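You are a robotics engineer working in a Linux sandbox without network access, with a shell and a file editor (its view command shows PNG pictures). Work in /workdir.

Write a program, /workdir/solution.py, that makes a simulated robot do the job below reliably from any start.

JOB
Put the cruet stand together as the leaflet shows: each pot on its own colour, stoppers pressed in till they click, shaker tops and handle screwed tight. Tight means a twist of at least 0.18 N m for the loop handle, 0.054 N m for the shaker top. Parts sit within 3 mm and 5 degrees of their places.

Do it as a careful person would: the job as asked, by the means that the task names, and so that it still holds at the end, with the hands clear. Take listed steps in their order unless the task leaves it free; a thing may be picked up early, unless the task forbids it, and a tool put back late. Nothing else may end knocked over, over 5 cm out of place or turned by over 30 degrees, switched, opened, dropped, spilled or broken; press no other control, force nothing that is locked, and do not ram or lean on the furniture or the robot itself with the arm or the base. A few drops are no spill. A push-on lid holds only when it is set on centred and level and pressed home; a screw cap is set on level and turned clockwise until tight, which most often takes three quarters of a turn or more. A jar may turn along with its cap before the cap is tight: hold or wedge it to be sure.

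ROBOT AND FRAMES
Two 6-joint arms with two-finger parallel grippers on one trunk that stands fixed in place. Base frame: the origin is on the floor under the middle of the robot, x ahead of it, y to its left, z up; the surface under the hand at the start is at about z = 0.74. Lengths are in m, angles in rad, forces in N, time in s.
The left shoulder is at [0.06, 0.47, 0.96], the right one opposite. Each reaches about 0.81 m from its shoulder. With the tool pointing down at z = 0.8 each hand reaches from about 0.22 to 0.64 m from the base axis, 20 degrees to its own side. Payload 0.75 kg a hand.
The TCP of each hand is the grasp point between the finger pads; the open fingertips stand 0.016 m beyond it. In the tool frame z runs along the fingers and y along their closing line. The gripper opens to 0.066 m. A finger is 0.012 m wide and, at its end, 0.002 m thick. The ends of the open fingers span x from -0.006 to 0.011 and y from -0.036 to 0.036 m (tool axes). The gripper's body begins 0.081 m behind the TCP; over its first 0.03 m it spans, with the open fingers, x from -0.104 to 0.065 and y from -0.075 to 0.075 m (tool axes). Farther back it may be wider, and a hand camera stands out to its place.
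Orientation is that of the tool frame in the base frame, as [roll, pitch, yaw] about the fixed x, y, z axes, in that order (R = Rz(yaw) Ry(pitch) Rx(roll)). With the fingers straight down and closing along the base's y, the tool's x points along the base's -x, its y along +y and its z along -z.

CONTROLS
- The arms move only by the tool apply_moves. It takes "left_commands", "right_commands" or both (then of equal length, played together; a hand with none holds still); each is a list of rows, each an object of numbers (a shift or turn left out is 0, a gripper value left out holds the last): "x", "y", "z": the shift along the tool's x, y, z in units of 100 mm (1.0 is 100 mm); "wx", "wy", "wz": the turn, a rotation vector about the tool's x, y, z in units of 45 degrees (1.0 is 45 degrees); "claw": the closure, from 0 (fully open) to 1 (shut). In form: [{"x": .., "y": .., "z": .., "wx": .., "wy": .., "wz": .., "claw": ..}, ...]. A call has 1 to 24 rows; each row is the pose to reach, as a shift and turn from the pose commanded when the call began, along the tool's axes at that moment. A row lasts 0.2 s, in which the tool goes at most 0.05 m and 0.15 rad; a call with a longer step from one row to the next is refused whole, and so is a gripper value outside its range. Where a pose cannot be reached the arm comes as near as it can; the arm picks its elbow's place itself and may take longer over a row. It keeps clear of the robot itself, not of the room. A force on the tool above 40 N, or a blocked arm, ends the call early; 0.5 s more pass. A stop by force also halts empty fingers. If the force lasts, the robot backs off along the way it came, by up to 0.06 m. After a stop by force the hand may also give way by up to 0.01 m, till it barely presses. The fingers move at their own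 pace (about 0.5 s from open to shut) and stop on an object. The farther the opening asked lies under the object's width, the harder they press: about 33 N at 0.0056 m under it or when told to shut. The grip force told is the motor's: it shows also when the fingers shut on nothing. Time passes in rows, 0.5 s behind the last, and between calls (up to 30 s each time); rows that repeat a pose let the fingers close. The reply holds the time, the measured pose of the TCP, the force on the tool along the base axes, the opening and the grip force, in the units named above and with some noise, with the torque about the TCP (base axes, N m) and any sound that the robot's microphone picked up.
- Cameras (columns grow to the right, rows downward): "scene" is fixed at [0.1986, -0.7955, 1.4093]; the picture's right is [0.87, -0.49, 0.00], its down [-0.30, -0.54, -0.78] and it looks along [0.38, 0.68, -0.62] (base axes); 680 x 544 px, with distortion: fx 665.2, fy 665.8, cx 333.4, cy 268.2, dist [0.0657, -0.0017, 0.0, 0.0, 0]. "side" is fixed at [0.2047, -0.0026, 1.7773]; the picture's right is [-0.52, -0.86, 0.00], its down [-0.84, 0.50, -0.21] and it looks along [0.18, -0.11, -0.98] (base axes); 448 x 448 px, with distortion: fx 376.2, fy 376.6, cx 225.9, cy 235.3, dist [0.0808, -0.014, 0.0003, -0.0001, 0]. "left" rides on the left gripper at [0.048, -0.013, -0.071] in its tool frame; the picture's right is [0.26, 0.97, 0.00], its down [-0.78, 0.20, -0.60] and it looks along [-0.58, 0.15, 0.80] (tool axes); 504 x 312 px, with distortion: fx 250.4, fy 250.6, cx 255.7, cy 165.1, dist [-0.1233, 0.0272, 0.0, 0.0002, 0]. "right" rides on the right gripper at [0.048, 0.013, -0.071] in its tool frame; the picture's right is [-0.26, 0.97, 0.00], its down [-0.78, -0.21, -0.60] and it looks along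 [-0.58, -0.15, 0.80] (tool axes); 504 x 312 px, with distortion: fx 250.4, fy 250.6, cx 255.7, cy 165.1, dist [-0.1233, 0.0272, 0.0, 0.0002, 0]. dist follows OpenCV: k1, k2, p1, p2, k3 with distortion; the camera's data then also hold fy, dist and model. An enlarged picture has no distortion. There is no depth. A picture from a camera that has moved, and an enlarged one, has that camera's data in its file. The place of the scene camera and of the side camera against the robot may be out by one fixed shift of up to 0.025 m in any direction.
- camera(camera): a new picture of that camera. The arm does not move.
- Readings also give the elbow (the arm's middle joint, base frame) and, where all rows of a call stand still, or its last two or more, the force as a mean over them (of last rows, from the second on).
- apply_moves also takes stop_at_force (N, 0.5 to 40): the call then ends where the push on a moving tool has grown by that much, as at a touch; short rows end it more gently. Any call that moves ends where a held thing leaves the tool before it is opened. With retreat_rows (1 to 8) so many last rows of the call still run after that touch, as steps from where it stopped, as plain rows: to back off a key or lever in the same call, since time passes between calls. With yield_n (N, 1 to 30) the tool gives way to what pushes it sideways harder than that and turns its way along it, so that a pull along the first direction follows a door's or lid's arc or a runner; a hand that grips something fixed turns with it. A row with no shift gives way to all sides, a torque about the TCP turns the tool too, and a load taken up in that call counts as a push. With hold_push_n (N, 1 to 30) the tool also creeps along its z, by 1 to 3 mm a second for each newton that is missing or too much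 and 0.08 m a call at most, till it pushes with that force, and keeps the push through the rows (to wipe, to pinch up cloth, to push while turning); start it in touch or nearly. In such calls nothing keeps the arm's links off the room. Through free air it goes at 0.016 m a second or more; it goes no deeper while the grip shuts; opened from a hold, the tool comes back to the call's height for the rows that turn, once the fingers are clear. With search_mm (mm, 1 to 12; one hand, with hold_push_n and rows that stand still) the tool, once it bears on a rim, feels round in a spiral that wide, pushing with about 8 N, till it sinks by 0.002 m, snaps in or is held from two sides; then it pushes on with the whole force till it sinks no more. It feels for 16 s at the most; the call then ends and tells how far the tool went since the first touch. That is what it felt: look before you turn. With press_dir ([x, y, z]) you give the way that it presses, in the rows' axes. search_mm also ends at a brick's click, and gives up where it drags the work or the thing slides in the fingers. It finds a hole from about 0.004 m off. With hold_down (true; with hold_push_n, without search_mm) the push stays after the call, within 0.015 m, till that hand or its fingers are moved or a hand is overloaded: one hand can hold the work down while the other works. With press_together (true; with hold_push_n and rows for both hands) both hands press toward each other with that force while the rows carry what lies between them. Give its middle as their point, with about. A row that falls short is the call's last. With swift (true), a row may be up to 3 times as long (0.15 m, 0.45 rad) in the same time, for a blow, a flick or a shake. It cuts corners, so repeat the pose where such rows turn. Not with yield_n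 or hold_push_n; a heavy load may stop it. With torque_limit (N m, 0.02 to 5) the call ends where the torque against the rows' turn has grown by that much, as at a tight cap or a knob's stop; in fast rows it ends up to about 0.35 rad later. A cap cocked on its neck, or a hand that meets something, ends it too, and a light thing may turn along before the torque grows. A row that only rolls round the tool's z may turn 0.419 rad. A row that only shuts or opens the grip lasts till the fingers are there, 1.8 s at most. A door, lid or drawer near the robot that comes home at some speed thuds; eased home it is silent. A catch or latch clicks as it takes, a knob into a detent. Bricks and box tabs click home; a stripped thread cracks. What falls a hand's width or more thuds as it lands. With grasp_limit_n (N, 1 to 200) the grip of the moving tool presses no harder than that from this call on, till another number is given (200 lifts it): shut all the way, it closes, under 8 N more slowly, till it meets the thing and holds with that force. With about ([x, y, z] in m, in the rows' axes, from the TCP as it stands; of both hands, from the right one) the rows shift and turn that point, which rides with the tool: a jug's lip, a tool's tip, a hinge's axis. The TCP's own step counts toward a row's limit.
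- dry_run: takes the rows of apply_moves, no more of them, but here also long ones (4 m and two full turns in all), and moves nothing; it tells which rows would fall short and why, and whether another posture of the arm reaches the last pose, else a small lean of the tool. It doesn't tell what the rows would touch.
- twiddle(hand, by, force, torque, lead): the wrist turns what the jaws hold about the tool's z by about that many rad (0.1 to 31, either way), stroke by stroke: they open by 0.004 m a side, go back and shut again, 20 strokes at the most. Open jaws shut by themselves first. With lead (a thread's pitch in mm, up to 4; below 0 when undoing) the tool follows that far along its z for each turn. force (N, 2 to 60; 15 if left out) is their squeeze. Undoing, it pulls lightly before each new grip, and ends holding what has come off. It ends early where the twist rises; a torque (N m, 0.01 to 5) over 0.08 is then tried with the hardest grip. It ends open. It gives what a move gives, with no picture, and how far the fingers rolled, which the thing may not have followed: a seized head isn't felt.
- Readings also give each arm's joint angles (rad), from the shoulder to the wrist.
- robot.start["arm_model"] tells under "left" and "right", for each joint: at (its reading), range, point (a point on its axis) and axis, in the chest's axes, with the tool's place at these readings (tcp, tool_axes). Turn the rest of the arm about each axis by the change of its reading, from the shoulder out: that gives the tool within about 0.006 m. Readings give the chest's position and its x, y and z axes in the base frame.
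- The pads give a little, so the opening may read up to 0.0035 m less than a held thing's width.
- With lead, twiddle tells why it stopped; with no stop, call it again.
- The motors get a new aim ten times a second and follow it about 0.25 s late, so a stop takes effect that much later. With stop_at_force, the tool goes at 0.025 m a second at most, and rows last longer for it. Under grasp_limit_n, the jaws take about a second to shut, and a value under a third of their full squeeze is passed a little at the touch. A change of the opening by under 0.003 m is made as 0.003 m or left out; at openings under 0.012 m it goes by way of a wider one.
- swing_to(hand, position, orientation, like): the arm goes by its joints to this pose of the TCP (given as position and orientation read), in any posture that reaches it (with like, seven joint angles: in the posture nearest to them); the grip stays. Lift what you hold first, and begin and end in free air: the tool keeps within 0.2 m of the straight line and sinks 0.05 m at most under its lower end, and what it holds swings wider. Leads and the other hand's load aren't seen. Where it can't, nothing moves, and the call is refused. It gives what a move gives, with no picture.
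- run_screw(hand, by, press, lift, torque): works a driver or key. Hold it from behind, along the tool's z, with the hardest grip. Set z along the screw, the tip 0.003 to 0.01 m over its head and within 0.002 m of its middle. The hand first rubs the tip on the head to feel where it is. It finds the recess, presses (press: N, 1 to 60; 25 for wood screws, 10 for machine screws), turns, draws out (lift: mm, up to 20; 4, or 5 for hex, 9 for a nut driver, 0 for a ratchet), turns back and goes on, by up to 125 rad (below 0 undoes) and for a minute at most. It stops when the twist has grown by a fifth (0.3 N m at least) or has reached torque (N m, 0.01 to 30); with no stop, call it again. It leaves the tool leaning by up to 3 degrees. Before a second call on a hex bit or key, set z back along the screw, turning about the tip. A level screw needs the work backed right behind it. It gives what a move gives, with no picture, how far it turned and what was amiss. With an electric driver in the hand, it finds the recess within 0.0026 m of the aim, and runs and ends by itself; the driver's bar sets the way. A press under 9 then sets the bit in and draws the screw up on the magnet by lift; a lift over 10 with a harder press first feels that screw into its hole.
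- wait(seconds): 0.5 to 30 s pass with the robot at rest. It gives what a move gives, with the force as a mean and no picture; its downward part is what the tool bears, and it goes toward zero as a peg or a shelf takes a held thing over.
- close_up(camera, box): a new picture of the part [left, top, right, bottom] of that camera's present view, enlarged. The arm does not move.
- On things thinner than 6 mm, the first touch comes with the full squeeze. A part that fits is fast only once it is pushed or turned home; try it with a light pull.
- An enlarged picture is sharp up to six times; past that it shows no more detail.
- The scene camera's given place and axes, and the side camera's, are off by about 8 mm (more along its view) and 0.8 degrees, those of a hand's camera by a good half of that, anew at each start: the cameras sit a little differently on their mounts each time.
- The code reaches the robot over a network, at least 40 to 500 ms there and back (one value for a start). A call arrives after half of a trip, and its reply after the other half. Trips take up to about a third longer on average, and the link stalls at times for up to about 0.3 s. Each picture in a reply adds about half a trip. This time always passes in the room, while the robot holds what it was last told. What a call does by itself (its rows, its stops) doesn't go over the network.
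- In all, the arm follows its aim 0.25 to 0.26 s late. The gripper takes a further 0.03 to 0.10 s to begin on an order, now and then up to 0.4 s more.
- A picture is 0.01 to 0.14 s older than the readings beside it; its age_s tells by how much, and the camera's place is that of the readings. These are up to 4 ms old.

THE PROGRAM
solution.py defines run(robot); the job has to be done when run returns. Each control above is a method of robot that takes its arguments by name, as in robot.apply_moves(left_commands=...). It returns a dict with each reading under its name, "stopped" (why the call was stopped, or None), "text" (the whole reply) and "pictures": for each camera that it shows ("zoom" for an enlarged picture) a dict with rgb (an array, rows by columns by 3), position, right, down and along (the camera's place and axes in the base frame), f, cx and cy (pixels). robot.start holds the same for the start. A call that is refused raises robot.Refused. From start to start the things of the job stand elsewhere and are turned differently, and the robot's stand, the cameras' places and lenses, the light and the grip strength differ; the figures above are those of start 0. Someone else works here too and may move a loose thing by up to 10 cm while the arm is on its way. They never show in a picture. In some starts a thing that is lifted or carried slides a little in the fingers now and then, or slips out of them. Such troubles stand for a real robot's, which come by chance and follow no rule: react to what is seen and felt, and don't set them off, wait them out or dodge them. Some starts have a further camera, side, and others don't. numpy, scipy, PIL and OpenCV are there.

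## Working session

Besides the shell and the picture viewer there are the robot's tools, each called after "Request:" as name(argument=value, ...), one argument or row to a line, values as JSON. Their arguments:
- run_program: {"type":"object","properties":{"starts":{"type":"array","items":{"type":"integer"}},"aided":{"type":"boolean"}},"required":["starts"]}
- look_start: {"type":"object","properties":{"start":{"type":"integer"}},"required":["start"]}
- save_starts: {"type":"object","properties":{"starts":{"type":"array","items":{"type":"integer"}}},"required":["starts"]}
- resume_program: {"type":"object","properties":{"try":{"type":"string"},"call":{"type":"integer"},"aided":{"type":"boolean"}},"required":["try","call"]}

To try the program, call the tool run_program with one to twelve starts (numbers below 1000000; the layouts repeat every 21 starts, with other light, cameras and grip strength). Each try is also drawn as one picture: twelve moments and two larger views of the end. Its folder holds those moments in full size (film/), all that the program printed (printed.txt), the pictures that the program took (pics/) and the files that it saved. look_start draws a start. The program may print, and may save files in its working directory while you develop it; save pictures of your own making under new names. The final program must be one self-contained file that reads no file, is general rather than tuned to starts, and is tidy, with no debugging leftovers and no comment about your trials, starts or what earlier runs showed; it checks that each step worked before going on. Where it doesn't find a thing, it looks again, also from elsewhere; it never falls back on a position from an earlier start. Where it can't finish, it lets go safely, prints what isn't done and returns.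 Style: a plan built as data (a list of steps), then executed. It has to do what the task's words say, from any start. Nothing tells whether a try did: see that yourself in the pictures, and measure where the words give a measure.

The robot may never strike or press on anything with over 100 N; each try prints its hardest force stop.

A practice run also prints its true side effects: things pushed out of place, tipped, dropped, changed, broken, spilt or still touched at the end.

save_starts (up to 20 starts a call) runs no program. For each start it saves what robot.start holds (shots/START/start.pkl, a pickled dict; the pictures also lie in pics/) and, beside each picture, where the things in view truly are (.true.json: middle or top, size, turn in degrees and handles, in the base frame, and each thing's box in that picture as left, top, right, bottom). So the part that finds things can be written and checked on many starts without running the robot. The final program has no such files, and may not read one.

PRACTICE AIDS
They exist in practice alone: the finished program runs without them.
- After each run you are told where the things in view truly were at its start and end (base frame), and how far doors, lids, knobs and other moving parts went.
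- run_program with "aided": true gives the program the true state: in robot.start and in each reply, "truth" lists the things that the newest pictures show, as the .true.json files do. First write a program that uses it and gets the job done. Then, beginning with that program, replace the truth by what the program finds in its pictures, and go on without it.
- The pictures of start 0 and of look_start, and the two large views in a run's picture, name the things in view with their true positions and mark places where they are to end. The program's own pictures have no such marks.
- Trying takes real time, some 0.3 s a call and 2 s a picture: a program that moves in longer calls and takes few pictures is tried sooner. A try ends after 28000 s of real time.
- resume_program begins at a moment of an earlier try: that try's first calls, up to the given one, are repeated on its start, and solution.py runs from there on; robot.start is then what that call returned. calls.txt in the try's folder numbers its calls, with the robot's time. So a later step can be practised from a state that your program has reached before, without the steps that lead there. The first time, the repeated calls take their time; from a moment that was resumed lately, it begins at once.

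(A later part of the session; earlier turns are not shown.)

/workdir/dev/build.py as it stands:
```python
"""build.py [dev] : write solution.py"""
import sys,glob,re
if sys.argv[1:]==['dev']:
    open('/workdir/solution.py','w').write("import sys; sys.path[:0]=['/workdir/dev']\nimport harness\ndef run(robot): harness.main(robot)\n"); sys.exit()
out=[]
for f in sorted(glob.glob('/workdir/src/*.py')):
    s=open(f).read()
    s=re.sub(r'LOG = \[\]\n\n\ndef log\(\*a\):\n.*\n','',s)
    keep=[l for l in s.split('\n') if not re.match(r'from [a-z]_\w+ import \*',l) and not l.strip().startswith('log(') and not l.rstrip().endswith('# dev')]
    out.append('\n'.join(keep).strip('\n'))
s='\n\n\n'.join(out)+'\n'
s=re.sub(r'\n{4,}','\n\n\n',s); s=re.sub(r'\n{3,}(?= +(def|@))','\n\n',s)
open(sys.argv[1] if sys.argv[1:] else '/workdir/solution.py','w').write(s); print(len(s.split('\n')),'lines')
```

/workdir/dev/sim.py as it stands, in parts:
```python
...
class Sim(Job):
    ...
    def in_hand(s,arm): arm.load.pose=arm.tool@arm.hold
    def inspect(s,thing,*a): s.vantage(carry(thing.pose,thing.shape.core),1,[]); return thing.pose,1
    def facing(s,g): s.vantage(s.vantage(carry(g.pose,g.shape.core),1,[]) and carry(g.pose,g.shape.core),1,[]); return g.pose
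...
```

```bash
cd /workdir; sed -i 's/def inspect(s,thing,\*a):/def inspect(s,thing,*a,**k):/' dev/sim.py; export OMP_NUM_THREADS=1; (python3 dev/sim.py 21 37 > tmp/o1.txt 2>&1 & python3 dev/sim.py 32 40 > tmp/o2.txt 2>&1; wait); cat tmp/o1.txt tmp/o2.txt | cut -c1-200; python3 dev/build.py; awk 'length>120{print FILENAME": "FNR}' solution.py; python3 tmp/unused.py solution.py; python3 -c "import solution"; diff tmp/final_043.py solution.py; cp solution.py tmp/final_048.py
```

```text
21 35s takes 19 [ 0.45 -0.15] second_top DRAG19 gallery 80 80 290  
37 49s takes 21 [0.48 0.18] collar oil_stopper first_top DRAG14 55 55 liner 290  
32 43s takes 18 [0.51 0.24] DRAG6 sauce_cruet 105 105 295  
40 55s takes 21 [0.37 0.06] collar vinegar_stopper handle DRAG18 oil_stopper 110 80 295  
2458 lines
arg aim self 218
arg lower self 2033
def find 2108
arg find _ 2108
def align 2205
def click 2232
def screw 2277
arg stroke self 2322
def straighten 2343
1414c1414
<     def inspect(self, thing, lifts=(0,)):
---
>     def inspect(self, thing, lifts=(0,), pivot=None):
1420c1420,1421
<         askew = list(middle @ tips @ np.linalg.inv(middle) @ raised(thing.pose, lifts[-1] / 2))
---
>         pivot = thing.middle if pivot is None else pivot
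>         askew = list(pose(pivot) @ tips @ pose(-pivot) @ raised(thing.pose, lifts[-1] / 2))
1628c1629
<     return np.where((tools[..., 2, 2] < 0.05) & (slope < 0.62), (slope > 0.2) * (5 + 10 * slope ** 2), np.inf)
---
>     return np.where((tools[..., 2, 2] < 0.05) & (slope < 0.8), (slope > 0.2) * (5 + 10 * slope ** 2), np.inf)
2078c2079,2080
<         ('check', 'lid')]
---
>         ('straighten', 'oil stopper'), ('straighten', 'vinegar stopper'), ('straighten', 'sauce stopper'),
>         ('straighten', 'first top'), ('straighten', 'second top'), ('check', 'lid')]
2339a2342,2371
> 
>     def straighten(self, part):
>         """See from its stopper or top that a pot has not been knocked onto its well's rim, or else set it right."""
>         alarms = 0
>         for _ in range(5):
>             T, support = self.inspect(part, pivot=part.host.mouth[:3, 3])
>             if seen(part, support) and lean(T) < 3.8 * DEG:
>                 return
>             alarms += seen(part, support) and lean(T) < 15 * DEG
>             if alarms == 2:
>                 self.reseat(part, T)
>                 alarms = 0
>         raise Trouble('the %s is not seen to stand upright' % part.host.name)
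> 
>     def reseat(self, part, T):
>         """Lift a leaning pot a little by the part that is fast on it, now at T, and let it down upright."""
>         home, part.pose = pose((part.host.seat - part.pose)[:3, 3] * (1, 1, 0)) @ part.pose, T
>         try:
>             grasp = self.choose(part, self.handling(part, T, 0.008) + GRASPS[part.kind].awkward)
>             if self.take(part, grasp):
>                 arm, upright = grasp.arm, home @ spin(EZ, gap_between(home, part.pose)[5])
>                 goal = upright @ np.linalg.inv(arm.hold)
>                 arm.line(raised(goal, 6 * MM), step=0.003)
>                 arm.settle(raised(goal, 6 * MM), (np.linalg.inv(goal) @ part.host.seat)[:3, 3], MM)
>                 self.lower(arm, goal, 2 * MM, (5,))
>                 self.let_go(arm, upright)
>         except Lost:
>             raise Trouble('the hand gets no hold on the %s' % part.name) from None
>         finally:
>             part.pose = home
```

Request:
run_program(
  starts=[275,276,278,279,280,288],
)

```text
start 275: the program ran to its end; ended at 2142 s after 1348 calls; force stops 0; side effects: none; picture: runs/048_start275/film.png
truly, at the start (base frame, m): cruet base middle [0.501, -0.085, 0.777], turned -93.0 degrees; spacer collar middle [0.619, -0.178, 0.755], turned -107.0 degrees; ring gallery middle [0.535, 0.129, 0.75], turned 174.0 degrees; oil cruet middle [0.493, -0.32, 0.794], turned -18.0 degrees; vinegar cruet middle [0.683, -0.336, 0.794], turned -31.0 degrees; sauce cruet middle [0.42, -0.324, 0.794], turned 80.0 degrees; salt shaker middle [0.627, -0.082, 0.77], turned -10.0 degrees; mustard crock middle [0.372, -0.169, 0.766], turned -157.0 degrees; mustard liner middle [0.347, -0.29, 0.765], turned -1.0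 degrees; mustard lid middle [0.279, -0.231, 0.753], turned 145.0 degrees; pepper shaker middle [0.589, -0.305, 0.77], turned -82.0 degrees; loop handle middle [0.316, 0.266, 0.748], turned 128.0 degrees; oil stopper middle [0.302, 0.008, 0.75], turned -156.0 degrees; vinegar stopper middle [0.435, 0.096, 0.75], turned -20.0 degrees; sauce stopper middle [0.396, 0.033, 0.756], turned -1.0 degrees; shaker top middle [0.279, 0.187, 0.75], turned 40.0 degrees
truly, at the end (base frame, m): cruet base middle [0.421, -0.09, 0.777], turned -98.0 degrees; spacer collar middle [0.42, -0.089, 0.767], turned -116.0 degrees; ring gallery middle [0.423, -0.09, 0.792], turned -99.0 degrees; oil cruet middle [0.456, -0.046, 0.806], turned 36.0 degrees; vinegar cruet middle [0.476, -0.098, 0.806], turned 11.0 degrees; sauce cruet middle [0.441, -0.141, 0.806], turned 103.0 degrees; salt shaker middle [0.401, -0.038, 0.782], turned -146.0 degrees; mustard crock middle [0.365, -0.081, 0.778], turned 17.0 degrees; mustard liner middle [0.365, -0.082, 0.787], turned 23.0 degrees; mustard lid middle [0.365, -0.082, 0.819], turned 39.0 degrees; pepper shaker middle [0.386, -0.134, 0.782], turned 128.0 degrees; loop handle middle [0.421, -0.09, 0.874], turned 41.0 degrees; oil stopper middle [0.456, -0.046, 0.867], turned 177.0 degrees; vinegar stopper middle [0.476, -0.098, 0.867], turned -76.0 degrees; sauce stopper middle [0.441, -0.141, 0.867], turned -45.0 degrees; shaker top middle [0.386, -0.134, 0.814], turned -35.0 degrees
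At "station base": the base is not where it was expected.
The cruet stand is put together.

start 276: the program ran to its end; ended at 2381 s after 1342 calls; force stops 0; side effects: none; picture: runs/048_start276/film.png
truly, at the start (base frame, m): cruet base middle [0.49, 0.066, 0.777], turned -99.0 degrees; spacer collar middle [0.525, -0.178, 0.755], turned -89.0 degrees; ring gallery middle [0.581, 0.268, 0.75], turned -89.0 degrees; oil cruet middle [0.287, -0.239, 0.794], turned -53.0 degrees; vinegar cruet middle [0.628, -0.183, 0.794], turned -138.0 degrees; sauce cruet middle [0.407, -0.258, 0.794], turned 164.0 degrees; salt shaker middle [0.301, -0.093, 0.77], turned -175.0 degrees; mustard crock middle [0.286, -0.169, 0.766], turned -2.0 degrees; mustard liner middle [0.276, 0.117, 0.765], turned -64.0 degrees; mustard lid middle [0.366, -0.142, 0.753], turned -126.0 degrees; pepper shaker middle [0.605, -0.114, 0.77], turned -15.0 degrees; loop handle middle [0.395, 0.348, 0.748], turned 57.0 degrees; oil stopper middle [0.334, 0.336, 0.75], turned 92.0 degrees; vinegar stopper middle [0.388, 0.293, 0.75], turned 152.0 degrees; sauce stopper middle [0.439, -0.11, 0.75], turned -152.0 degrees; shaker top middle [0.287, 0.049, 0.75], turned -76.0 degrees
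truly, at the end (base frame, m): cruet base middle [0.386, -0.041, 0.777], turned -99.0 degrees; spacer collar middle [0.385, -0.041, 0.767], turned -68.0 degrees; ring gallery middle [0.387, -0.041, 0.792], turned -99.0 degrees; oil cruet middle [0.421, 0.003, 0.806], turned 163.0 degrees; vinegar cruet middle [0.441, -0.049, 0.806], turned -50.0 degrees; sauce cruet middle [0.406, -0.093, 0.806], turned -167.0 degrees; salt shaker middle [0.366, 0.012, 0.782], turned -40.0 degrees; mustard crock middle [0.331, -0.032, 0.778], turned -11.0 degrees; mustard liner middle [0.331, -0.033, 0.787], turned 18.0 degrees; mustard lid middle [0.331, -0.033, 0.819], turned -115.0 degrees; pepper shaker middle [0.35, -0.084, 0.782], turned -146.0 degrees; loop handle middle [0.386, -0.04, 0.874], turned 3.0 degrees; oil stopper middle [0.421, 0.003, 0.867], turned 31.0 degrees; vinegar stopper middle [0.441, -0.049, 0.867], turned 137.0 degrees; sauce stopper middle [0.406, -0.093, 0.867], turned -14.0 degrees; shaker top middle [0.35, -0.084, 0.814], turned -18.0 degrees
At "fit gallery": the gallery is not where it was expected.
The cruet stand is put together.

start 278: the program ran to its end; ended at 2096 s after 1242 calls; force stops 0; side effects: none; picture: runs/048_start278/film.png
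truly, at the start (base frame, m): cruet base middle [0.494, 0.034, 0.777], turned -91.0 degrees; spacer collar middle [0.306, 0.084, 0.755], turned 179.0 degrees; ring gallery middle [0.587, 0.26, 0.75], turned -102.0 degrees; oil cruet middle [0.641, -0.108, 0.794], turned 158.0 degrees; vinegar cruet middle [0.564, -0.142, 0.794], turned -78.0 degrees; sauce cruet middle [0.647, -0.191, 0.794], turned 19.0 degrees; salt shaker middle [0.642, 0.084, 0.77], turned -63.0 degrees; mustard crock middle [0.509, -0.244, 0.766], turned 58.0 degrees; mustard liner middle [0.467, -0.158, 0.765], turned -109.0 degrees; mustard lid middle [0.407, -0.27, 0.753], turned -159.0 degrees; pepper shaker middle [0.408, -0.202, 0.77], turned 170.0 degrees; loop handle middle [0.351, 0.04, 0.748], turned -56.0 degrees; oil stopper middle [0.451, 0.313, 0.75], turned -91.0 degrees; vinegar stopper middle [0.432, 0.248, 0.75], turned -94.0 degrees; sauce stopper middle [0.311, -0.201, 0.75], turned 123.0 degrees; shaker top middle [0.318, -0.284, 0.75], turned 54.0 degrees
truly, at the end (base frame, m): cruet base middle [0.396, -0.055, 0.777], turned -83.0 degrees; spacer collar middle [0.396, -0.055, 0.767], turned -84.0 degrees; ring gallery middle [0.398, -0.054, 0.792], turned -84.0 degrees; oil cruet middle [0.419, -0.003, 0.806], turned -126.0 degrees; vinegar cruet middle [0.451, -0.048, 0.806], turned -61.0 degrees; sauce cruet middle [0.43, -0.099, 0.806], turned 124.0 degrees; salt shaker middle [0.363, -0.01, 0.782], turned -139.0 degrees; mustard crock middle [0.341, -0.06, 0.778], turned 102.0 degrees; mustard liner middle [0.341, -0.06, 0.787], turned -101.0 degrees; mustard lid middle [0.341, -0.059, 0.819], turned -130.0 degrees; pepper shaker middle [0.373, -0.106, 0.782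], turned 24.0 degrees; loop handle middle [0.396, -0.055, 0.874], turned 54.0 degrees; oil stopper middle [0.419, -0.003, 0.867], turned 95.0 degrees; vinegar stopper middle [0.451, -0.048, 0.867], turned 168.0 degrees; sauce stopper middle [0.43, -0.099, 0.867], turned -162.0 degrees; shaker top middle [0.363, -0.01, 0.814], turned -116.0 degrees
At "fit first top": the first top is not where it was expected.
The cruet stand is put together.

start 279: the program ran to its end; ended at 1830 s after 1300 calls; force stops 0; side effects: none; picture: runs/048_start279/film.png
truly, at the start (base frame, m): cruet base middle [0.54, 0.08, 0.777], turned -90.0 degrees; spacer collar middle [0.658, 0.047, 0.755], turned 9.0 degrees; ring gallery middle [0.637, 0.268, 0.75], turned 93.0 degrees; oil cruet middle [0.611, -0.159, 0.794], turned -176.0 degrees; vinegar cruet middle [0.609, -0.228, 0.794], turned 124.0 degrees; sauce cruet middle [0.603, -0.072, 0.794], turned -95.0 degrees; salt shaker middle [0.311, 0.002, 0.77], turned 71.0 degrees; mustard crock middle [0.43, -0.079, 0.766], turned -131.0 degrees; mustard liner middle [0.516, -0.051, 0.765], turned 43.0 degrees; mustard lid middle [0.497, -0.233, 0.753], turned 95.0 degrees; pepper shaker middle [0.52, -0.162, 0.77], turned 17.0 degrees; loop handle middle [0.44, 0.313, 0.756], turned 107.0 degrees; oil stopper middle [0.333, 0.194, 0.75], turned 130.0 degrees; vinegar stopper middle [0.412, 0.029, 0.75], turned -160.0 degrees; sauce stopper middle [0.319, 0.067, 0.75], turned -147.0 degrees; shaker top middle [0.303, 0.133, 0.75], turned -40.0 degrees
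truly, at the end (base frame, m): cruet base middle [0.436, 0.106, 0.777], turned -76.0 degrees; spacer collar middle [0.435, 0.106, 0.767], turned 1.0 degrees; ring gallery middle [0.437, 0.107, 0.792], turned -77.0 degrees; oil cruet middle [0.452, 0.16, 0.806], turned -92.0 degrees; vinegar cruet middle [0.491, 0.12, 0.806], turned -145.0 degrees; sauce cruet middle [0.474, 0.066, 0.806], turned -35.0 degrees; salt shaker middle [0.397, 0.147, 0.782], turned 125.0 degrees; mustard crock middle [0.381, 0.093, 0.778], turned -88.0 degrees; mustard liner middle [0.381, 0.094, 0.787], turned 66.0 degrees; mustard lid middle [0.381, 0.094, 0.819], turned 156.0 degrees; pepper shaker middle [0.419, 0.052, 0.782], turned 19.0 degrees; loop handle middle [0.436, 0.106, 0.874], turned 71.0 degrees; oil stopper middle [0.452, 0.16, 0.867], turned 105.0 degrees; vinegar stopper middle [0.491, 0.12, 0.867], turned -180.0 degrees; sauce stopper middle [0.474, 0.066, 0.867], turned 158.0 degrees; shaker top middle [0.419, 0.052, 0.814], turned -30.0 degrees
At "fit gallery": the gallery is not where it was expected.
At "fit salt shaker": the salt shaker is not where it was expected.
At "fit crock": the crock is not where it was expected.
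The cruet stand is put together.

start 280: the program ran to its end; ended at 1897 s after 1274 calls; force stops 0; side effects: none; picture: runs/048_start280/film.png
truly, at the start (base frame, m): cruet base middle [0.54, -0.02, 0.777], turned -90.0 degrees; spacer collar middle [0.438, -0.178, 0.755], turned -127.0 degrees; ring gallery middle [0.631, 0.196, 0.75], turned 2.0 degrees; oil cruet middle [0.597, -0.227, 0.794], turned -52.0 degrees; vinegar cruet middle [0.445, -0.268, 0.794], turned 70.0 degrees; sauce cruet middle [0.689, -0.105, 0.794], turned -125.0 degrees; salt shaker middle [0.337, -0.149, 0.77], turned 64.0 degrees; mustard crock middle [0.343, -0.229, 0.766], turned 112.0 degrees; mustard liner middle [0.585, -0.154, 0.765], turned -89.0 degrees; mustard lid middle [0.651, -0.324, 0.753], turned 68.0 degrees; pepper shaker middle [0.352, -0.31, 0.77], turned -172.0 degrees; loop handle middle [0.442, 0.167, 0.753], turned 126.0 degrees; oil stopper middle [0.36, -0.017, 0.75], turned 169.0 degrees; vinegar stopper middle [0.315, 0.0, 0.75], turned -172.0 degrees; sauce stopper middle [0.497, 0.271, 0.75], turned -127.0 degrees; shaker top middle [0.314, 0.194, 0.75], turned -37.0 degrees
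truly, at the end (base frame, m): cruet base middle [0.455, -0.116, 0.777], turned -108.0 degrees; spacer collar middle [0.455, -0.116, 0.767], turned -76.0 degrees; ring gallery middle [0.457, -0.116, 0.792], turned -108.0 degrees; oil cruet middle [0.497, -0.079, 0.806], turned 39.0 degrees; vinegar cruet middle [0.509, -0.134, 0.806], turned 123.0 degrees; sauce cruet middle [0.467, -0.171, 0.806], turned -74.0 degrees; salt shaker middle [0.444, -0.061, 0.782], turned 38.0 degrees; mustard crock middle [0.402, -0.098, 0.778], turned 116.0 degrees; mustard liner middle [0.402, -0.098, 0.787], turned -165.0 degrees; mustard lid middle [0.402, -0.098, 0.819], turned 61.0 degrees; pepper shaker middle [0.413, -0.153, 0.782], turned 29.0 degrees; loop handle middle [0.455, -0.116, 0.874], turned 40.0 degrees; oil stopper middle [0.497, -0.079, 0.867], turned 133.0 degrees; vinegar stopper middle [0.509, -0.134, 0.867], turned -74.0 degrees; sauce stopper middle [0.467, -0.171, 0.867], turned -55.0 degrees; shaker top middle [0.413, -0.153, 0.814], turned -72.0 degrees
The cruet stand is put together.

start 288: the program ran to its end; ended at 1789 s after 1236 calls; force stops 0; side effects: none; picture: runs/048_start288/film.png
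truly, at the start (base frame, m): cruet base middle [0.471, -0.05, 0.777], turned -86.0 degrees; spacer collar middle [0.648, -0.109, 0.755], turned 52.0 degrees; ring gallery middle [0.566, 0.149, 0.75], turned -78.0 degrees; oil cruet middle [0.347, -0.209, 0.794], turned -173.0 degrees; vinegar cruet middle [0.609, -0.259, 0.794], turned 123.0 degrees; sauce cruet middle [0.588, -0.376, 0.794], turned -175.0 degrees; salt shaker middle [0.578, -0.181, 0.77], turned 92.0 degrees; mustard crock middle [0.51, -0.365, 0.766], turned 111.0 degrees; mustard liner middle [0.647, -0.164, 0.765], turned -13.0 degrees; mustard lid middle [0.39, -0.366, 0.753], turned 100.0 degrees; pepper shaker middle [0.44, -0.258, 0.77], turned 69.0 degrees; loop handle middle [0.334, 0.026, 0.756], turned 117.0 degrees; oil stopper middle [0.401, 0.225, 0.75], turned 113.0 degrees; vinegar stopper middle [0.274, -0.084, 0.75], turned -102.0 degrees; sauce stopper middle [0.276, -0.138, 0.75], turned -178.0 degrees; shaker top middle [0.376, -0.295, 0.75], turned -55.0 degrees
truly, at the end (base frame, m): cruet base middle [0.411, -0.079, 0.777], turned -66.0 degrees; spacer collar middle [0.411, -0.078, 0.767], turned 161.0 degrees; ring gallery middle [0.412, -0.077, 0.792], turned -67.0 degrees; oil cruet middle [0.417, -0.023, 0.806], turned 138.0 degrees; vinegar cruet middle [0.462, -0.056, 0.806], turned 146.0 degrees; sauce cruet middle [0.455, -0.112, 0.806], turned -138.0 degrees; salt shaker middle [0.365, -0.046, 0.782], turned 14.0 degrees; mustard crock middle [0.36, -0.1, 0.778], turned -178.0 degrees; mustard liner middle [0.361, -0.101, 0.787], turned -79.0 degrees; mustard lid middle [0.361, -0.102, 0.819], turned 133.0 degrees; pepper shaker middle [0.404, -0.135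, 0.782], turned -35.0 degrees; loop handle middle [0.41, -0.078, 0.874], turned 124.0 degrees; oil stopper middle [0.417, -0.023, 0.867], turned 76.0 degrees; vinegar stopper middle [0.462, -0.056, 0.867], turned -82.0 degrees; sauce stopper middle [0.455, -0.112, 0.867], turned -58.0 degrees; shaker top middle [0.365, -0.046, 0.814], turned 158.0 degrees
The cruet stand is put together.
```

```bash
cd /workdir; cmp solution.py tmp/final_048.py && echo same; cat dev/ends.py; python3 - <<'E'
import glob,cv2,numpy as np
rows=[]
for d in sorted(glob.glob('runs/048_start*')):
    fs=sorted(glob.glob(d+'/pics/*.png'),key=lambda f:int(f.split('/')[-1].split('_')[0]))
    ims=[cv2.resize(cv2.imread(f),(330,204)) for f in (fs[-13],fs[-6],fs[-5],fs[-4],fs[-3],fs[-1])]
    cv2.putText(ims[0],d[-3:],(4,22),0,.8,(0,255,255),2); rows.append(np.hstack(ims))
cv2.imwrite('tmp/m.png',np.vstack(rows))
E
```

```text
same
"""ends.py RUN : last close pictures of each try -> tmp/m.png"""
import sys,glob,cv2,numpy as np
rows=[]
for d in sorted(glob.glob(f'/workdir/runs/{sys.argv[1]}_start*')):
    ims=[cv2.resize(cv2.imread(f),(378,234)) for f in sorted(glob.glob(d+'/pics/*.png'),key=lambda f:int(f.split('/')[-1].split('_')[0]))[-4:]]
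    r=np.hstack(ims); cv2.putText(r,d.split('start')[-1],(4,20),0,.7,(0,255,255),2); rows.append(r)
cv2.imwrite('/workdir/tmp/m.png',np.vstack(rows))
```

View /workdir/tmp/m.png

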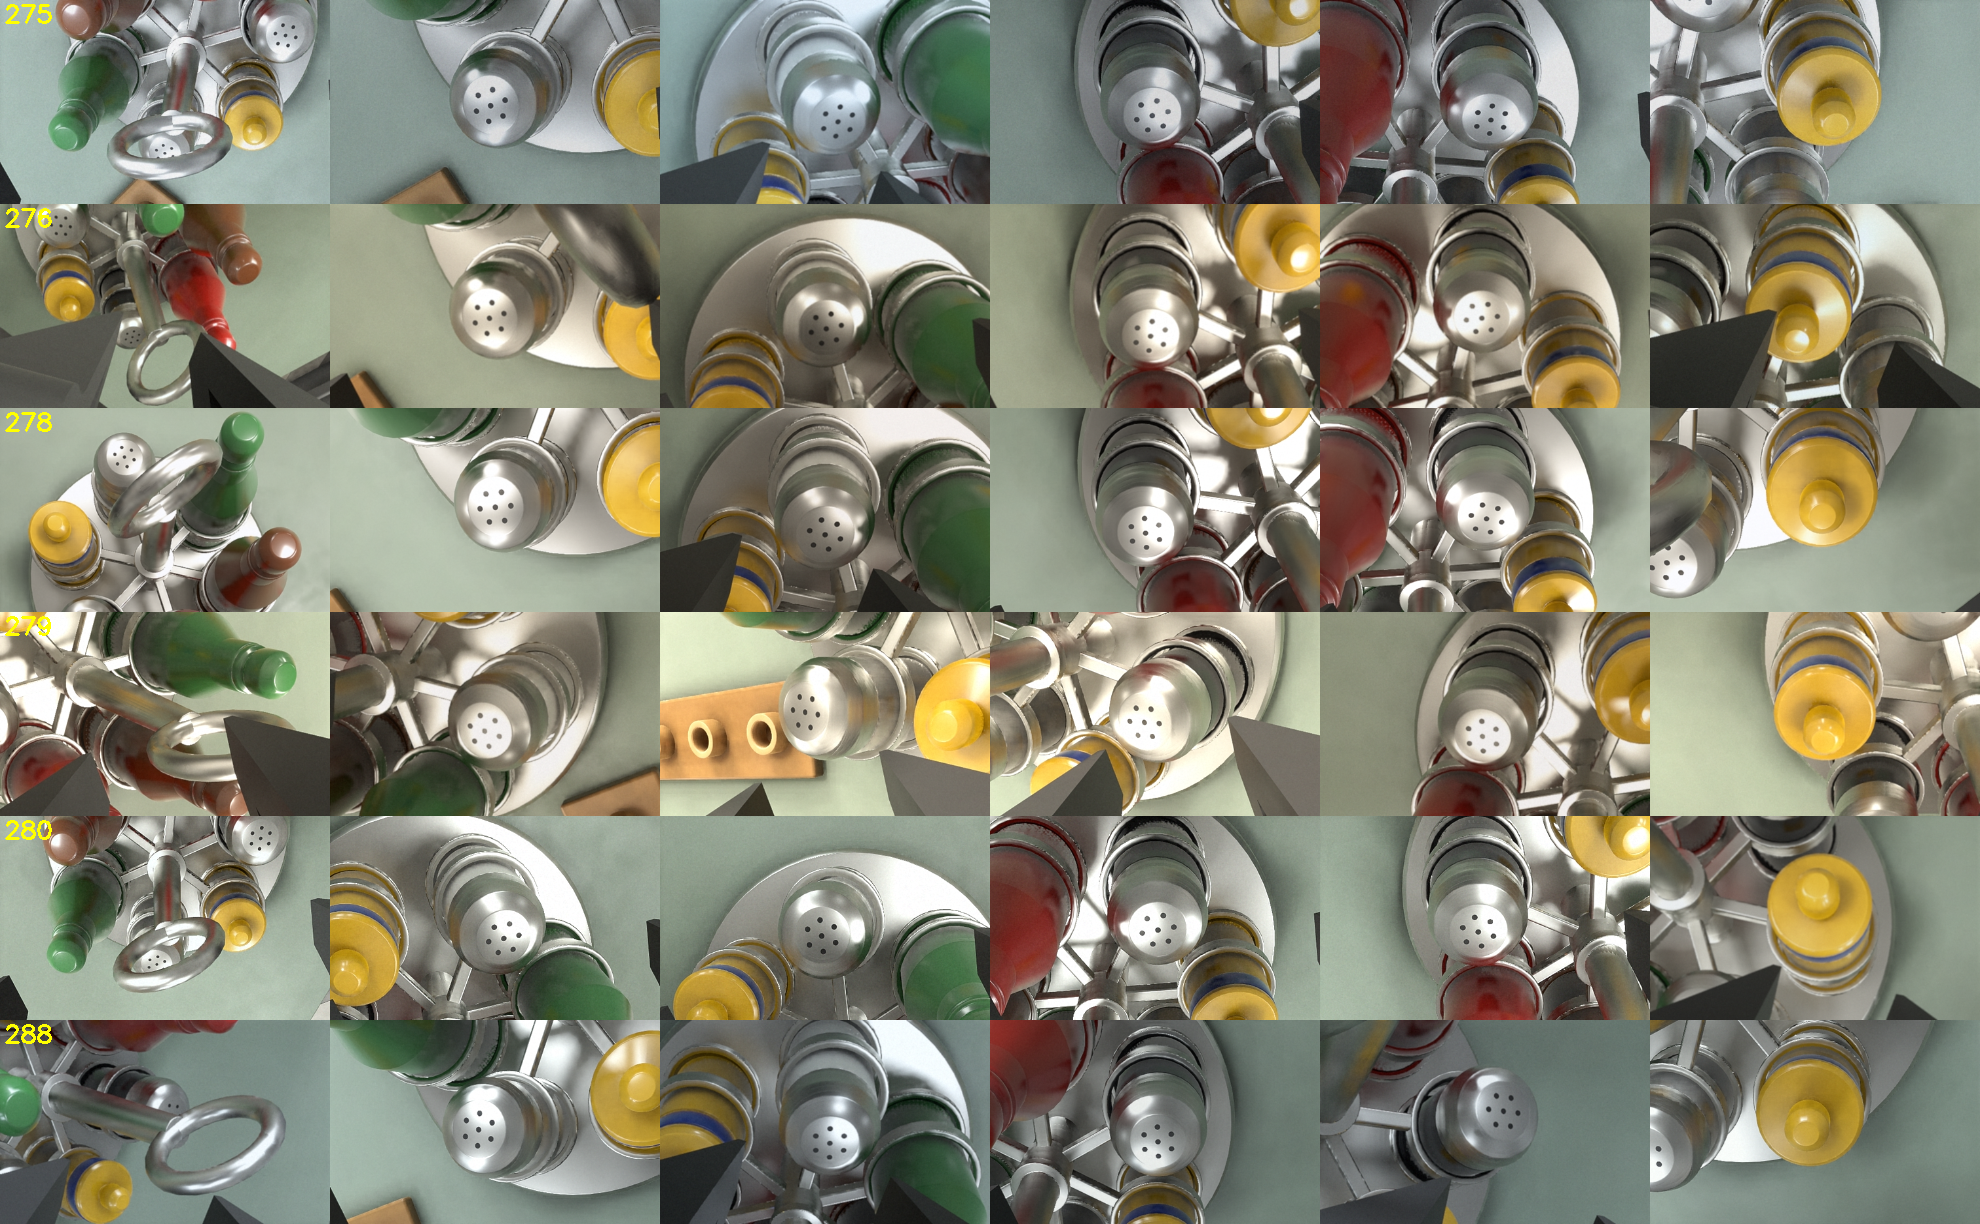

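Request:
run_program(
  starts=[281,289,290,291,292,294],
)

```text
start 281: the program ran to its end; ended at 1893 s after 1208 calls; force stops 0; side effects: none; picture: runs/049_start281/film.png
truly, at the start (base frame, m): cruet base middle [0.586, 0.0, 0.777], turned -21.0 degrees; spacer collar middle [0.397, -0.167, 0.755], turned -126.0 degrees; ring gallery middle [0.559, 0.221, 0.75], turned 1.0 degrees; oil cruet middle [0.354, -0.033, 0.794], turned -146.0 degrees; vinegar cruet middle [0.719, -0.308, 0.794], turned -65.0 degrees; sauce cruet middle [0.638, -0.158, 0.794], turned 10.0 degrees; salt shaker middle [0.474, -0.181, 0.77], turned 119.0 degrees; mustard crock middle [0.403, -0.229, 0.766], turned -36.0 degrees; mustard liner middle [0.329, -0.131, 0.765], turned 17.0 degrees; mustard lid middle [0.545, -0.314, 0.753], turned 125.0 degrees; pepper shaker middle [0.574, -0.197, 0.77], turned -26.0 degrees; loop handle middle [0.302, 0.111, 0.747], turned 138.0 degrees; oil stopper middle [0.396, 0.323, 0.75], turned 90.0 degrees; vinegar stopper middle [0.432, 0.321, 0.75], turned 153.0 degrees; sauce stopper middle [0.382, 0.064, 0.753], turned -125.0 degrees; shaker top middle [0.318, 0.192, 0.75], turned -53.0 degrees
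truly, at the end (base frame, m): cruet base middle [0.457, -0.111, 0.777], turned -25.0 degrees; spacer collar middle [0.457, -0.112, 0.767], turned 99.0 degrees; ring gallery middle [0.458, -0.11, 0.792], turned -25.0 degrees; oil cruet middle [0.424, -0.066, 0.806], turned -179.0 degrees; vinegar cruet middle [0.48, -0.061, 0.806], turned -20.0 degrees; sauce cruet middle [0.513, -0.106, 0.806], turned 41.0 degrees; salt shaker middle [0.402, -0.117, 0.782], turned 101.0 degrees; mustard crock middle [0.433, -0.161, 0.778], turned -82.0 degrees; mustard liner middle [0.433, -0.161, 0.787], turned -9.0 degrees; mustard lid middle [0.434, -0.162, 0.819], turned 140.0 degrees; pepper shaker middle [0.489, -0.158, 0.782], turned -99.0 degrees; loop handle middle [0.457, -0.111, 0.874], turned 53.0 degrees; oil stopper middle [0.424, -0.066, 0.867], turned 54.0 degrees; vinegar stopper middle [0.48, -0.061, 0.867], turned 94.0 degrees; sauce stopper middle [0.513, -0.106, 0.867], turned -103.0 degrees; shaker top middle [0.489, -0.158, 0.814], turned 55.0 degrees
The cruet stand is put together.

start 289: the program ran to its end; ended at 2387 s after 1366 calls; force stops 0; side effects: none; picture: runs/049_start289/film.png
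truly, at the start (base frame, m): cruet base middle [0.604, 0.118, 0.777], turned 88.0 degrees; spacer collar middle [0.407, 0.144, 0.755], turned 105.0 degrees; ring gallery middle [0.619, 0.351, 0.75], turned -91.0 degrees; oil cruet middle [0.409, -0.101, 0.794], turned -56.0 degrees; vinegar cruet middle [0.582, -0.16, 0.794], turned -157.0 degrees; sauce cruet middle [0.486, -0.046, 0.794], turned -142.0 degrees; salt shaker middle [0.336, -0.004, 0.77], turned -29.0 degrees; mustard crock middle [0.425, 0.027, 0.766], turned -29.0 degrees; mustard liner middle [0.655, -0.099, 0.765], turned 27.0 degrees; mustard lid middle [0.276, 0.122, 0.753], turned 80.0 degrees; pepper shaker middle [0.385, -0.177, 0.77], turned -155.0 degrees; loop handle middle [0.299, 0.355, 0.748], turned 151.0 degrees; oil stopper middle [0.451, 0.127, 0.75], turned 164.0 degrees; vinegar stopper middle [0.466, 0.307, 0.75], turned 115.0 degrees; sauce stopper middle [0.396, 0.325, 0.75], turned 159.0 degrees; shaker top middle [0.305, -0.072, 0.75], turned -120.0 degrees
truly, at the end (base frame, m): cruet base middle [0.504, 0.197, 0.777], turned 104.0 degrees; spacer collar middle [0.505, 0.196, 0.767], turned 59.0 degrees; ring gallery middle [0.503, 0.197, 0.792], turned 104.0 degrees; oil cruet middle [0.489, 0.143, 0.806], turned 35.0 degrees; vinegar cruet middle [0.45, 0.184, 0.806], turned -100.0 degrees; sauce cruet middle [0.466, 0.238, 0.806], turned 146.0 degrees; salt shaker middle [0.543, 0.156, 0.782], turned 171.0 degrees; mustard crock middle [0.558, 0.211, 0.778], turned -31.0 degrees; mustard liner middle [0.559, 0.211, 0.787], turned 150.0 degrees; mustard lid middle [0.56, 0.21, 0.819], turned 86.0 degrees; pepper shaker middle [0.52, 0.251, 0.782], turned 82.0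 degrees; loop handle middle [0.504, 0.197, 0.874], turned -30.0 degrees; oil stopper middle [0.489, 0.143, 0.867], turned 175.0 degrees; vinegar stopper middle [0.45, 0.184, 0.867], turned 97.0 degrees; sauce stopper middle [0.466, 0.238, 0.867], turned 75.0 degrees; shaker top middle [0.543, 0.156, 0.814], turned 82.0 degrees
The cruet stand is put together.

start 290: the program ran to its end; ended at 2050 s after 1357 calls; force stops 1, the hardest at 46 N; side effects: none; picture: runs/049_start290/film.png
truly, at the start (base frame, m): cruet base middle [0.576, -0.017, 0.777], turned -97.0 degrees; spacer collar middle [0.677, 0.177, 0.755], turned -46.0 degrees; ring gallery middle [0.554, 0.184, 0.75], turned -100.0 degrees; oil cruet middle [0.688, -0.183, 0.794], turned -170.0 degrees; vinegar cruet middle [0.57, -0.236, 0.794], turned 90.0 degrees; sauce cruet middle [0.585, -0.316, 0.794], turned 23.0 degrees; salt shaker middle [0.4, -0.225, 0.77], turned 51.0 degrees; mustard crock middle [0.587, -0.163, 0.766], turned 78.0 degrees; mustard liner middle [0.329, -0.132, 0.765], turned 40.0 degrees; mustard lid middle [0.5, -0.233, 0.753], turned -14.0 degrees; pepper shaker middle [0.711, -0.339, 0.77], turned 14.0 degrees; loop handle middle [0.339, 0.182, 0.752], turned 154.0 degrees; oil stopper middle [0.426, 0.299, 0.75], turned -166.0 degrees; vinegar stopper middle [0.393, 0.031, 0.75], turned 156.0 degrees; sauce stopper middle [0.392, -0.153, 0.75], turned -137.0 degrees; shaker top middle [0.338, -0.029, 0.75], turned -108.0 degrees
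truly, at the end (base frame, m): cruet base middle [0.438, -0.105, 0.777], turned -94.0 degrees; spacer collar middle [0.438, -0.104, 0.767], turned -74.0 degrees; ring gallery middle [0.439, -0.105, 0.792], turned -94.0 degrees; oil cruet middle [0.469, -0.059, 0.806], turned -96.0 degrees; vinegar cruet middle [0.494, -0.108, 0.806], turned 105.0 degrees; sauce cruet middle [0.463, -0.154, 0.806], turned 38.0 degrees; salt shaker middle [0.413, -0.055, 0.782], turned -27.0 degrees; mustard crock middle [0.381, -0.101, 0.778], turned 133.0 degrees; mustard liner middle [0.382, -0.102, 0.787], turned 37.0 degrees; mustard lid middle [0.382, -0.103, 0.819], turned 40.0 degrees; pepper shaker middle [0.407, -0.151, 0.782], turned -89.0 degrees; loop handle middle [0.438, -0.105, 0.874], turned 28.0 degrees; oil stopper middle [0.469, -0.059, 0.867], turned 79.0 degrees; sauce stopper middle [0.463, -0.154, 0.867], turned 154.0 degrees; shaker top middle [0.413, -0.055, 0.814], turned -18.0 degrees; shaker top middle [0.407, -0.151, 0.814], turned 24.0 degrees
At "station base": the liner is not where it was expected.
At "fit handle": the handle cannot be set down the way it is held.
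At "fit handle": the handle is not where it was expected.
The cruet stand is put together.

start 291: the program ran to its end; ended at 1567 s after 1169 calls; force stops 0; side effects: none; picture: runs/049_start291/film.png
truly, at the start (base frame, m): cruet base middle [0.464, -0.059, 0.777], turned -2.0 degrees; spacer collar middle [0.59, -0.106, 0.755], turned -57.0 degrees; ring gallery middle [0.569, 0.214, 0.75], turned -98.0 degrees; oil cruet middle [0.588, 0.087, 0.794], turned 111.0 degrees; vinegar cruet middle [0.573, -0.216, 0.794], turned 132.0 degrees; sauce cruet middle [0.49, -0.231, 0.794], turned 163.0 degrees; salt shaker middle [0.518, -0.299, 0.77], turned -93.0 degrees; mustard crock middle [0.303, -0.128, 0.766], turned -50.0 degrees; mustard liner middle [0.643, -0.202, 0.765], turned -30.0 degrees; mustard lid middle [0.409, -0.251, 0.753], turned 88.0 degrees; pepper shaker middle [0.285, -0.208, 0.77], turned 53.0 degrees; loop handle middle [0.395, 0.238, 0.753], turned 95.0 degrees; oil stopper middle [0.404, 0.115, 0.75], turned -166.0 degrees; vinegar stopper middle [0.335, 0.312, 0.75], turned 97.0 degrees; sauce stopper middle [0.264, 0.265, 0.75], turned -18.0 degrees; shaker top middle [0.271, 0.154, 0.75], turned 167.0 degrees
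truly, at the end (base frame, m): cruet base middle [0.44, -0.095, 0.777], turned -6.0 degrees; spacer collar middle [0.44, -0.094, 0.767], turned -11.0 degrees; ring gallery middle [0.44, -0.093, 0.792], turned -6.0 degrees; oil cruet middle [0.394, -0.062, 0.806], turned 98.0 degrees; vinegar cruet middle [0.446, -0.039, 0.806], turned 144.0 degrees; sauce cruet middle [0.491, -0.072, 0.806], turned -173.0 degrees; salt shaker middle [0.389, -0.118, 0.782], turned -77.0 degrees; mustard crock middle [0.433, -0.15, 0.778], turned -108.0 degrees; mustard liner middle [0.433, -0.15, 0.787], turned 74.0 degrees; mustard lid middle [0.434, -0.15, 0.819], turned 103.0 degrees; pepper shaker middle [0.486, -0.128, 0.782], turned -67.0 degrees; loop handle middle [0.44, -0.095, 0.874], turned -17.0 degrees; oil stopper middle [0.394, -0.062, 0.867], turned 82.0 degrees; vinegar stopper middle [0.446, -0.039, 0.867], turned 177.0 degrees; sauce stopper middle [0.491, -0.072, 0.867], turned 168.0 degrees; shaker top middle [0.486, -0.128, 0.814], turned -131.0 degrees
The cruet stand is put together.

start 292: the program ran to its end; ended at 1900 s after 1330 calls; force stops 0; side effects: none; picture: runs/049_start292/film.png
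truly, at the start (base frame, m): cruet base middle [0.554, 0.057, 0.777], turned 25.0 degrees; spacer collar middle [0.332, 0.078, 0.755], turned 121.0 degrees; ring gallery middle [0.483, 0.275, 0.75], turned 93.0 degrees; oil cruet middle [0.645, -0.165, 0.794], turned -170.0 degrees; vinegar cruet middle [0.436, -0.249, 0.794], turned -127.0 degrees; sauce cruet middle [0.508, -0.262, 0.794], turned 119.0 degrees; salt shaker middle [0.358, -0.245, 0.77], turned -1.0 degrees; mustard crock middle [0.615, -0.273, 0.766], turned 121.0 degrees; mustard liner middle [0.341, -0.173, 0.765], turned -94.0 degrees; mustard lid middle [0.636, -0.092, 0.753], turned -172.0 degrees; pepper shaker middle [0.557, -0.118, 0.77], turned -43.0 degrees; loop handle middle [0.407, -0.029, 0.748], turned 110.0 degrees; oil stopper middle [0.343, 0.181, 0.76], turned 11.0 degrees; vinegar stopper middle [0.342, 0.021, 0.75], turned 117.0 degrees; sauce stopper middle [0.439, -0.133, 0.75], turned 157.0 degrees; shaker top middle [0.276, -0.092, 0.75], turned -102.0 degrees
truly, at the end (base frame, m): cruet base middle [0.369, 0.048, 0.777], turned 69.0 degrees; spacer collar middle [0.369, 0.048, 0.767], turned 120.0 degrees; ring gallery middle [0.367, 0.048, 0.792], turned 69.0 degrees; oil cruet middle [0.325, 0.012, 0.806], turned -65.0 degrees; vinegar cruet middle [0.317, 0.067, 0.806], turned 132.0 degrees; sauce cruet middle [0.36, 0.102, 0.806], turned 59.0 degrees; salt shaker middle [0.378, -0.008, 0.782], turned 39.0 degrees; mustard crock middle [0.422, 0.028, 0.778], turned 144.0 degrees; mustard liner middle [0.422, 0.028, 0.787], turned -144.0 degrees; mustard lid middle [0.422, 0.028, 0.819], turned -102.0 degrees; pepper shaker middle [0.411, 0.082, 0.782], turned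 -67.0 degrees; loop handle middle [0.369, 0.047, 0.874], turned 167.0 degrees; oil stopper middle [0.325, 0.012, 0.867], turned -15.0 degrees; vinegar stopper middle [0.317, 0.067, 0.867], turned 51.0 degrees; sauce stopper middle [0.36, 0.102, 0.867], turned -77.0 degrees; shaker top middle [0.378, -0.008, 0.814], turned -33.0 degrees
The cruet stand is put together.

start 294: the program ran to its end; ended at 1941 s after 1400 calls; force stops 0; side effects: none; picture: runs/049_start294/film.png
truly, at the start (base frame, m): cruet base middle [0.631, -0.092, 0.777], turned 91.0 degrees; spacer collar middle [0.356, -0.363, 0.755], turned -88.0 degrees; ring gallery middle [0.549, 0.096, 0.75], turned 93.0 degrees; oil cruet middle [0.598, -0.263, 0.794], turned -116.0 degrees; vinegar cruet middle [0.577, -0.342, 0.794], turned -126.0 degrees; sauce cruet middle [0.711, -0.421, 0.794], turned -6.0 degrees; salt shaker middle [0.634, -0.421, 0.77], turned 70.0 degrees; mustard crock middle [0.494, -0.359, 0.766], turned -59.0 degrees; mustard liner middle [0.421, -0.42, 0.765], turned 39.0 degrees; mustard lid middle [0.528, -0.423, 0.753], turned -69.0 degrees; pepper shaker middle [0.691, -0.294, 0.77], turned 60.0 degrees; loop handle middle [0.306, -0.06, 0.747], turned 34.0 degrees; oil stopper middle [0.364, 0.24, 0.75], turned 133.0 degrees; vinegar stopper middle [0.291, 0.032, 0.75], turned -155.0 degrees; sauce stopper middle [0.307, 0.184, 0.75], turned -41.0 degrees; shaker top middle [0.443, -0.28, 0.75], turned 12.0 degrees
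truly, at the end (base frame, m): cruet base middle [0.463, -0.162, 0.777], turned 146.0 degrees; spacer collar middle [0.464, -0.162, 0.767], turned 50.0 degrees; ring gallery middle [0.463, -0.163, 0.792], turned 146.0 degrees; oil cruet middle [0.488, -0.212, 0.806], turned -111.0 degrees; vinegar cruet middle [0.432, -0.209, 0.806], turned -120.0 degrees; sauce cruet middle [0.408, -0.158, 0.806], turned -9.0 degrees; salt shaker middle [0.52, -0.166, 0.782], turned -110.0 degrees; mustard crock middle [0.495, -0.116, 0.778], turned 37.0 degrees; mustard liner middle [0.494, -0.116, 0.787], turned 155.0 degrees; mustard lid middle [0.494, -0.115, 0.819], turned -82.0 degrees; pepper shaker middle [0.439, -0.112, 0.782], turned -144.0 degrees; loop handle middle [0.464, -0.162, 0.874], turned 64.0 degrees; oil stopper middle [0.488, -0.212, 0.867], turned -108.0 degrees; vinegar stopper middle [0.432, -0.209, 0.867], turned -109.0 degrees; sauce stopper middle [0.408, -0.158, 0.867], turned 102.0 degrees; shaker top middle [0.52, -0.166, 0.814], turned 62.0 degrees
The cruet stand is put together.
```

```bash
cd /workdir; python3 - <<'E'
import glob,cv2,numpy as np
rows=[]
for d in sorted(glob.glob('runs/049_start*')):
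    fs=sorted(glob.glob(d+'/pics/*.png'),key=lambda f:int(f.split('/')[-1].split('_')[0]))
    ims=[cv2.resize(cv2.imread(f),(330,204)) for f in (fs[-13],fs[-10],fs[-9],fs[-5],fs[-3],fs[-1])]
    cv2.putText(ims[0],d[-3:],(4,22),0,.8,(0,255,255),2); rows.append(np.hstack(ims))
cv2.imwrite('tmp/ends49.png',np.vstack(rows))
E
for d in runs/048_start* runs/049_start*; do echo $d; grep -v -E "^[0-9]+ [0-9.]+ s (apply_moves|wait|close_up|camera)$" $d/calls.txt | cut -c1-220 | head -8; done; ls runs/049_start290/pics | grep png | sort -n | awk -F_ '$1>1000' | tr '\n' ' '
```

```text
runs/048_start275
runs/048_start276
runs/048_start278
runs/048_start279
runs/048_start280
runs/048_start288
runs/049_start281
runs/049_start289
runs/049_start290
runs/049_start291
runs/049_start292
runs/049_start294
1002_zoom.png 1004_right.png 1011_zoom.png 1014_zoom.png 1025_zoom.png 1030_zoom.png 1032_left.png 1045_zoom.png 1055_zoom.png 1058_zoom.png 1063_zoom.png 1065_right.png 1069_zoom.png 1071_left.png 1075_zoom.png 1077_right.png 1080_zoom.png 1083_right.png 1088_zoom.png 1090_left.png 1095_zoom.png 1097_right.png 1101_zoom.png 1103_right.png 1107_zoom.png 1109_right.png 1113_zoom.png 1115_left.png 1118_zoom.png 1120_left.png 1126_zoom.png 1128_right.png 1131_zoom.png 1133_right.png 1137_zoom.png 1139_left.png 1143_zoom.png 1145_right.png 1151_zoom.png 1153_left.png 1157_zoom.png 1159_left.png 1163_zoom.png 1165_left.png 1175_zoom.png 1178_zoom.png 1190_zoom.png 1197_zoom.png 1366_zoom.png 1371_zoom.png 1374_zoom.png 1379_zoom.png 1382_zoom.png 1387_zoom.png 1392_zoom.png 1395_zoom.png 1398_zoom.png 1402_zoom.png 1406_zoom.png 1409_zoom.png 1412_zoom.png 1416_zoom.png 
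```

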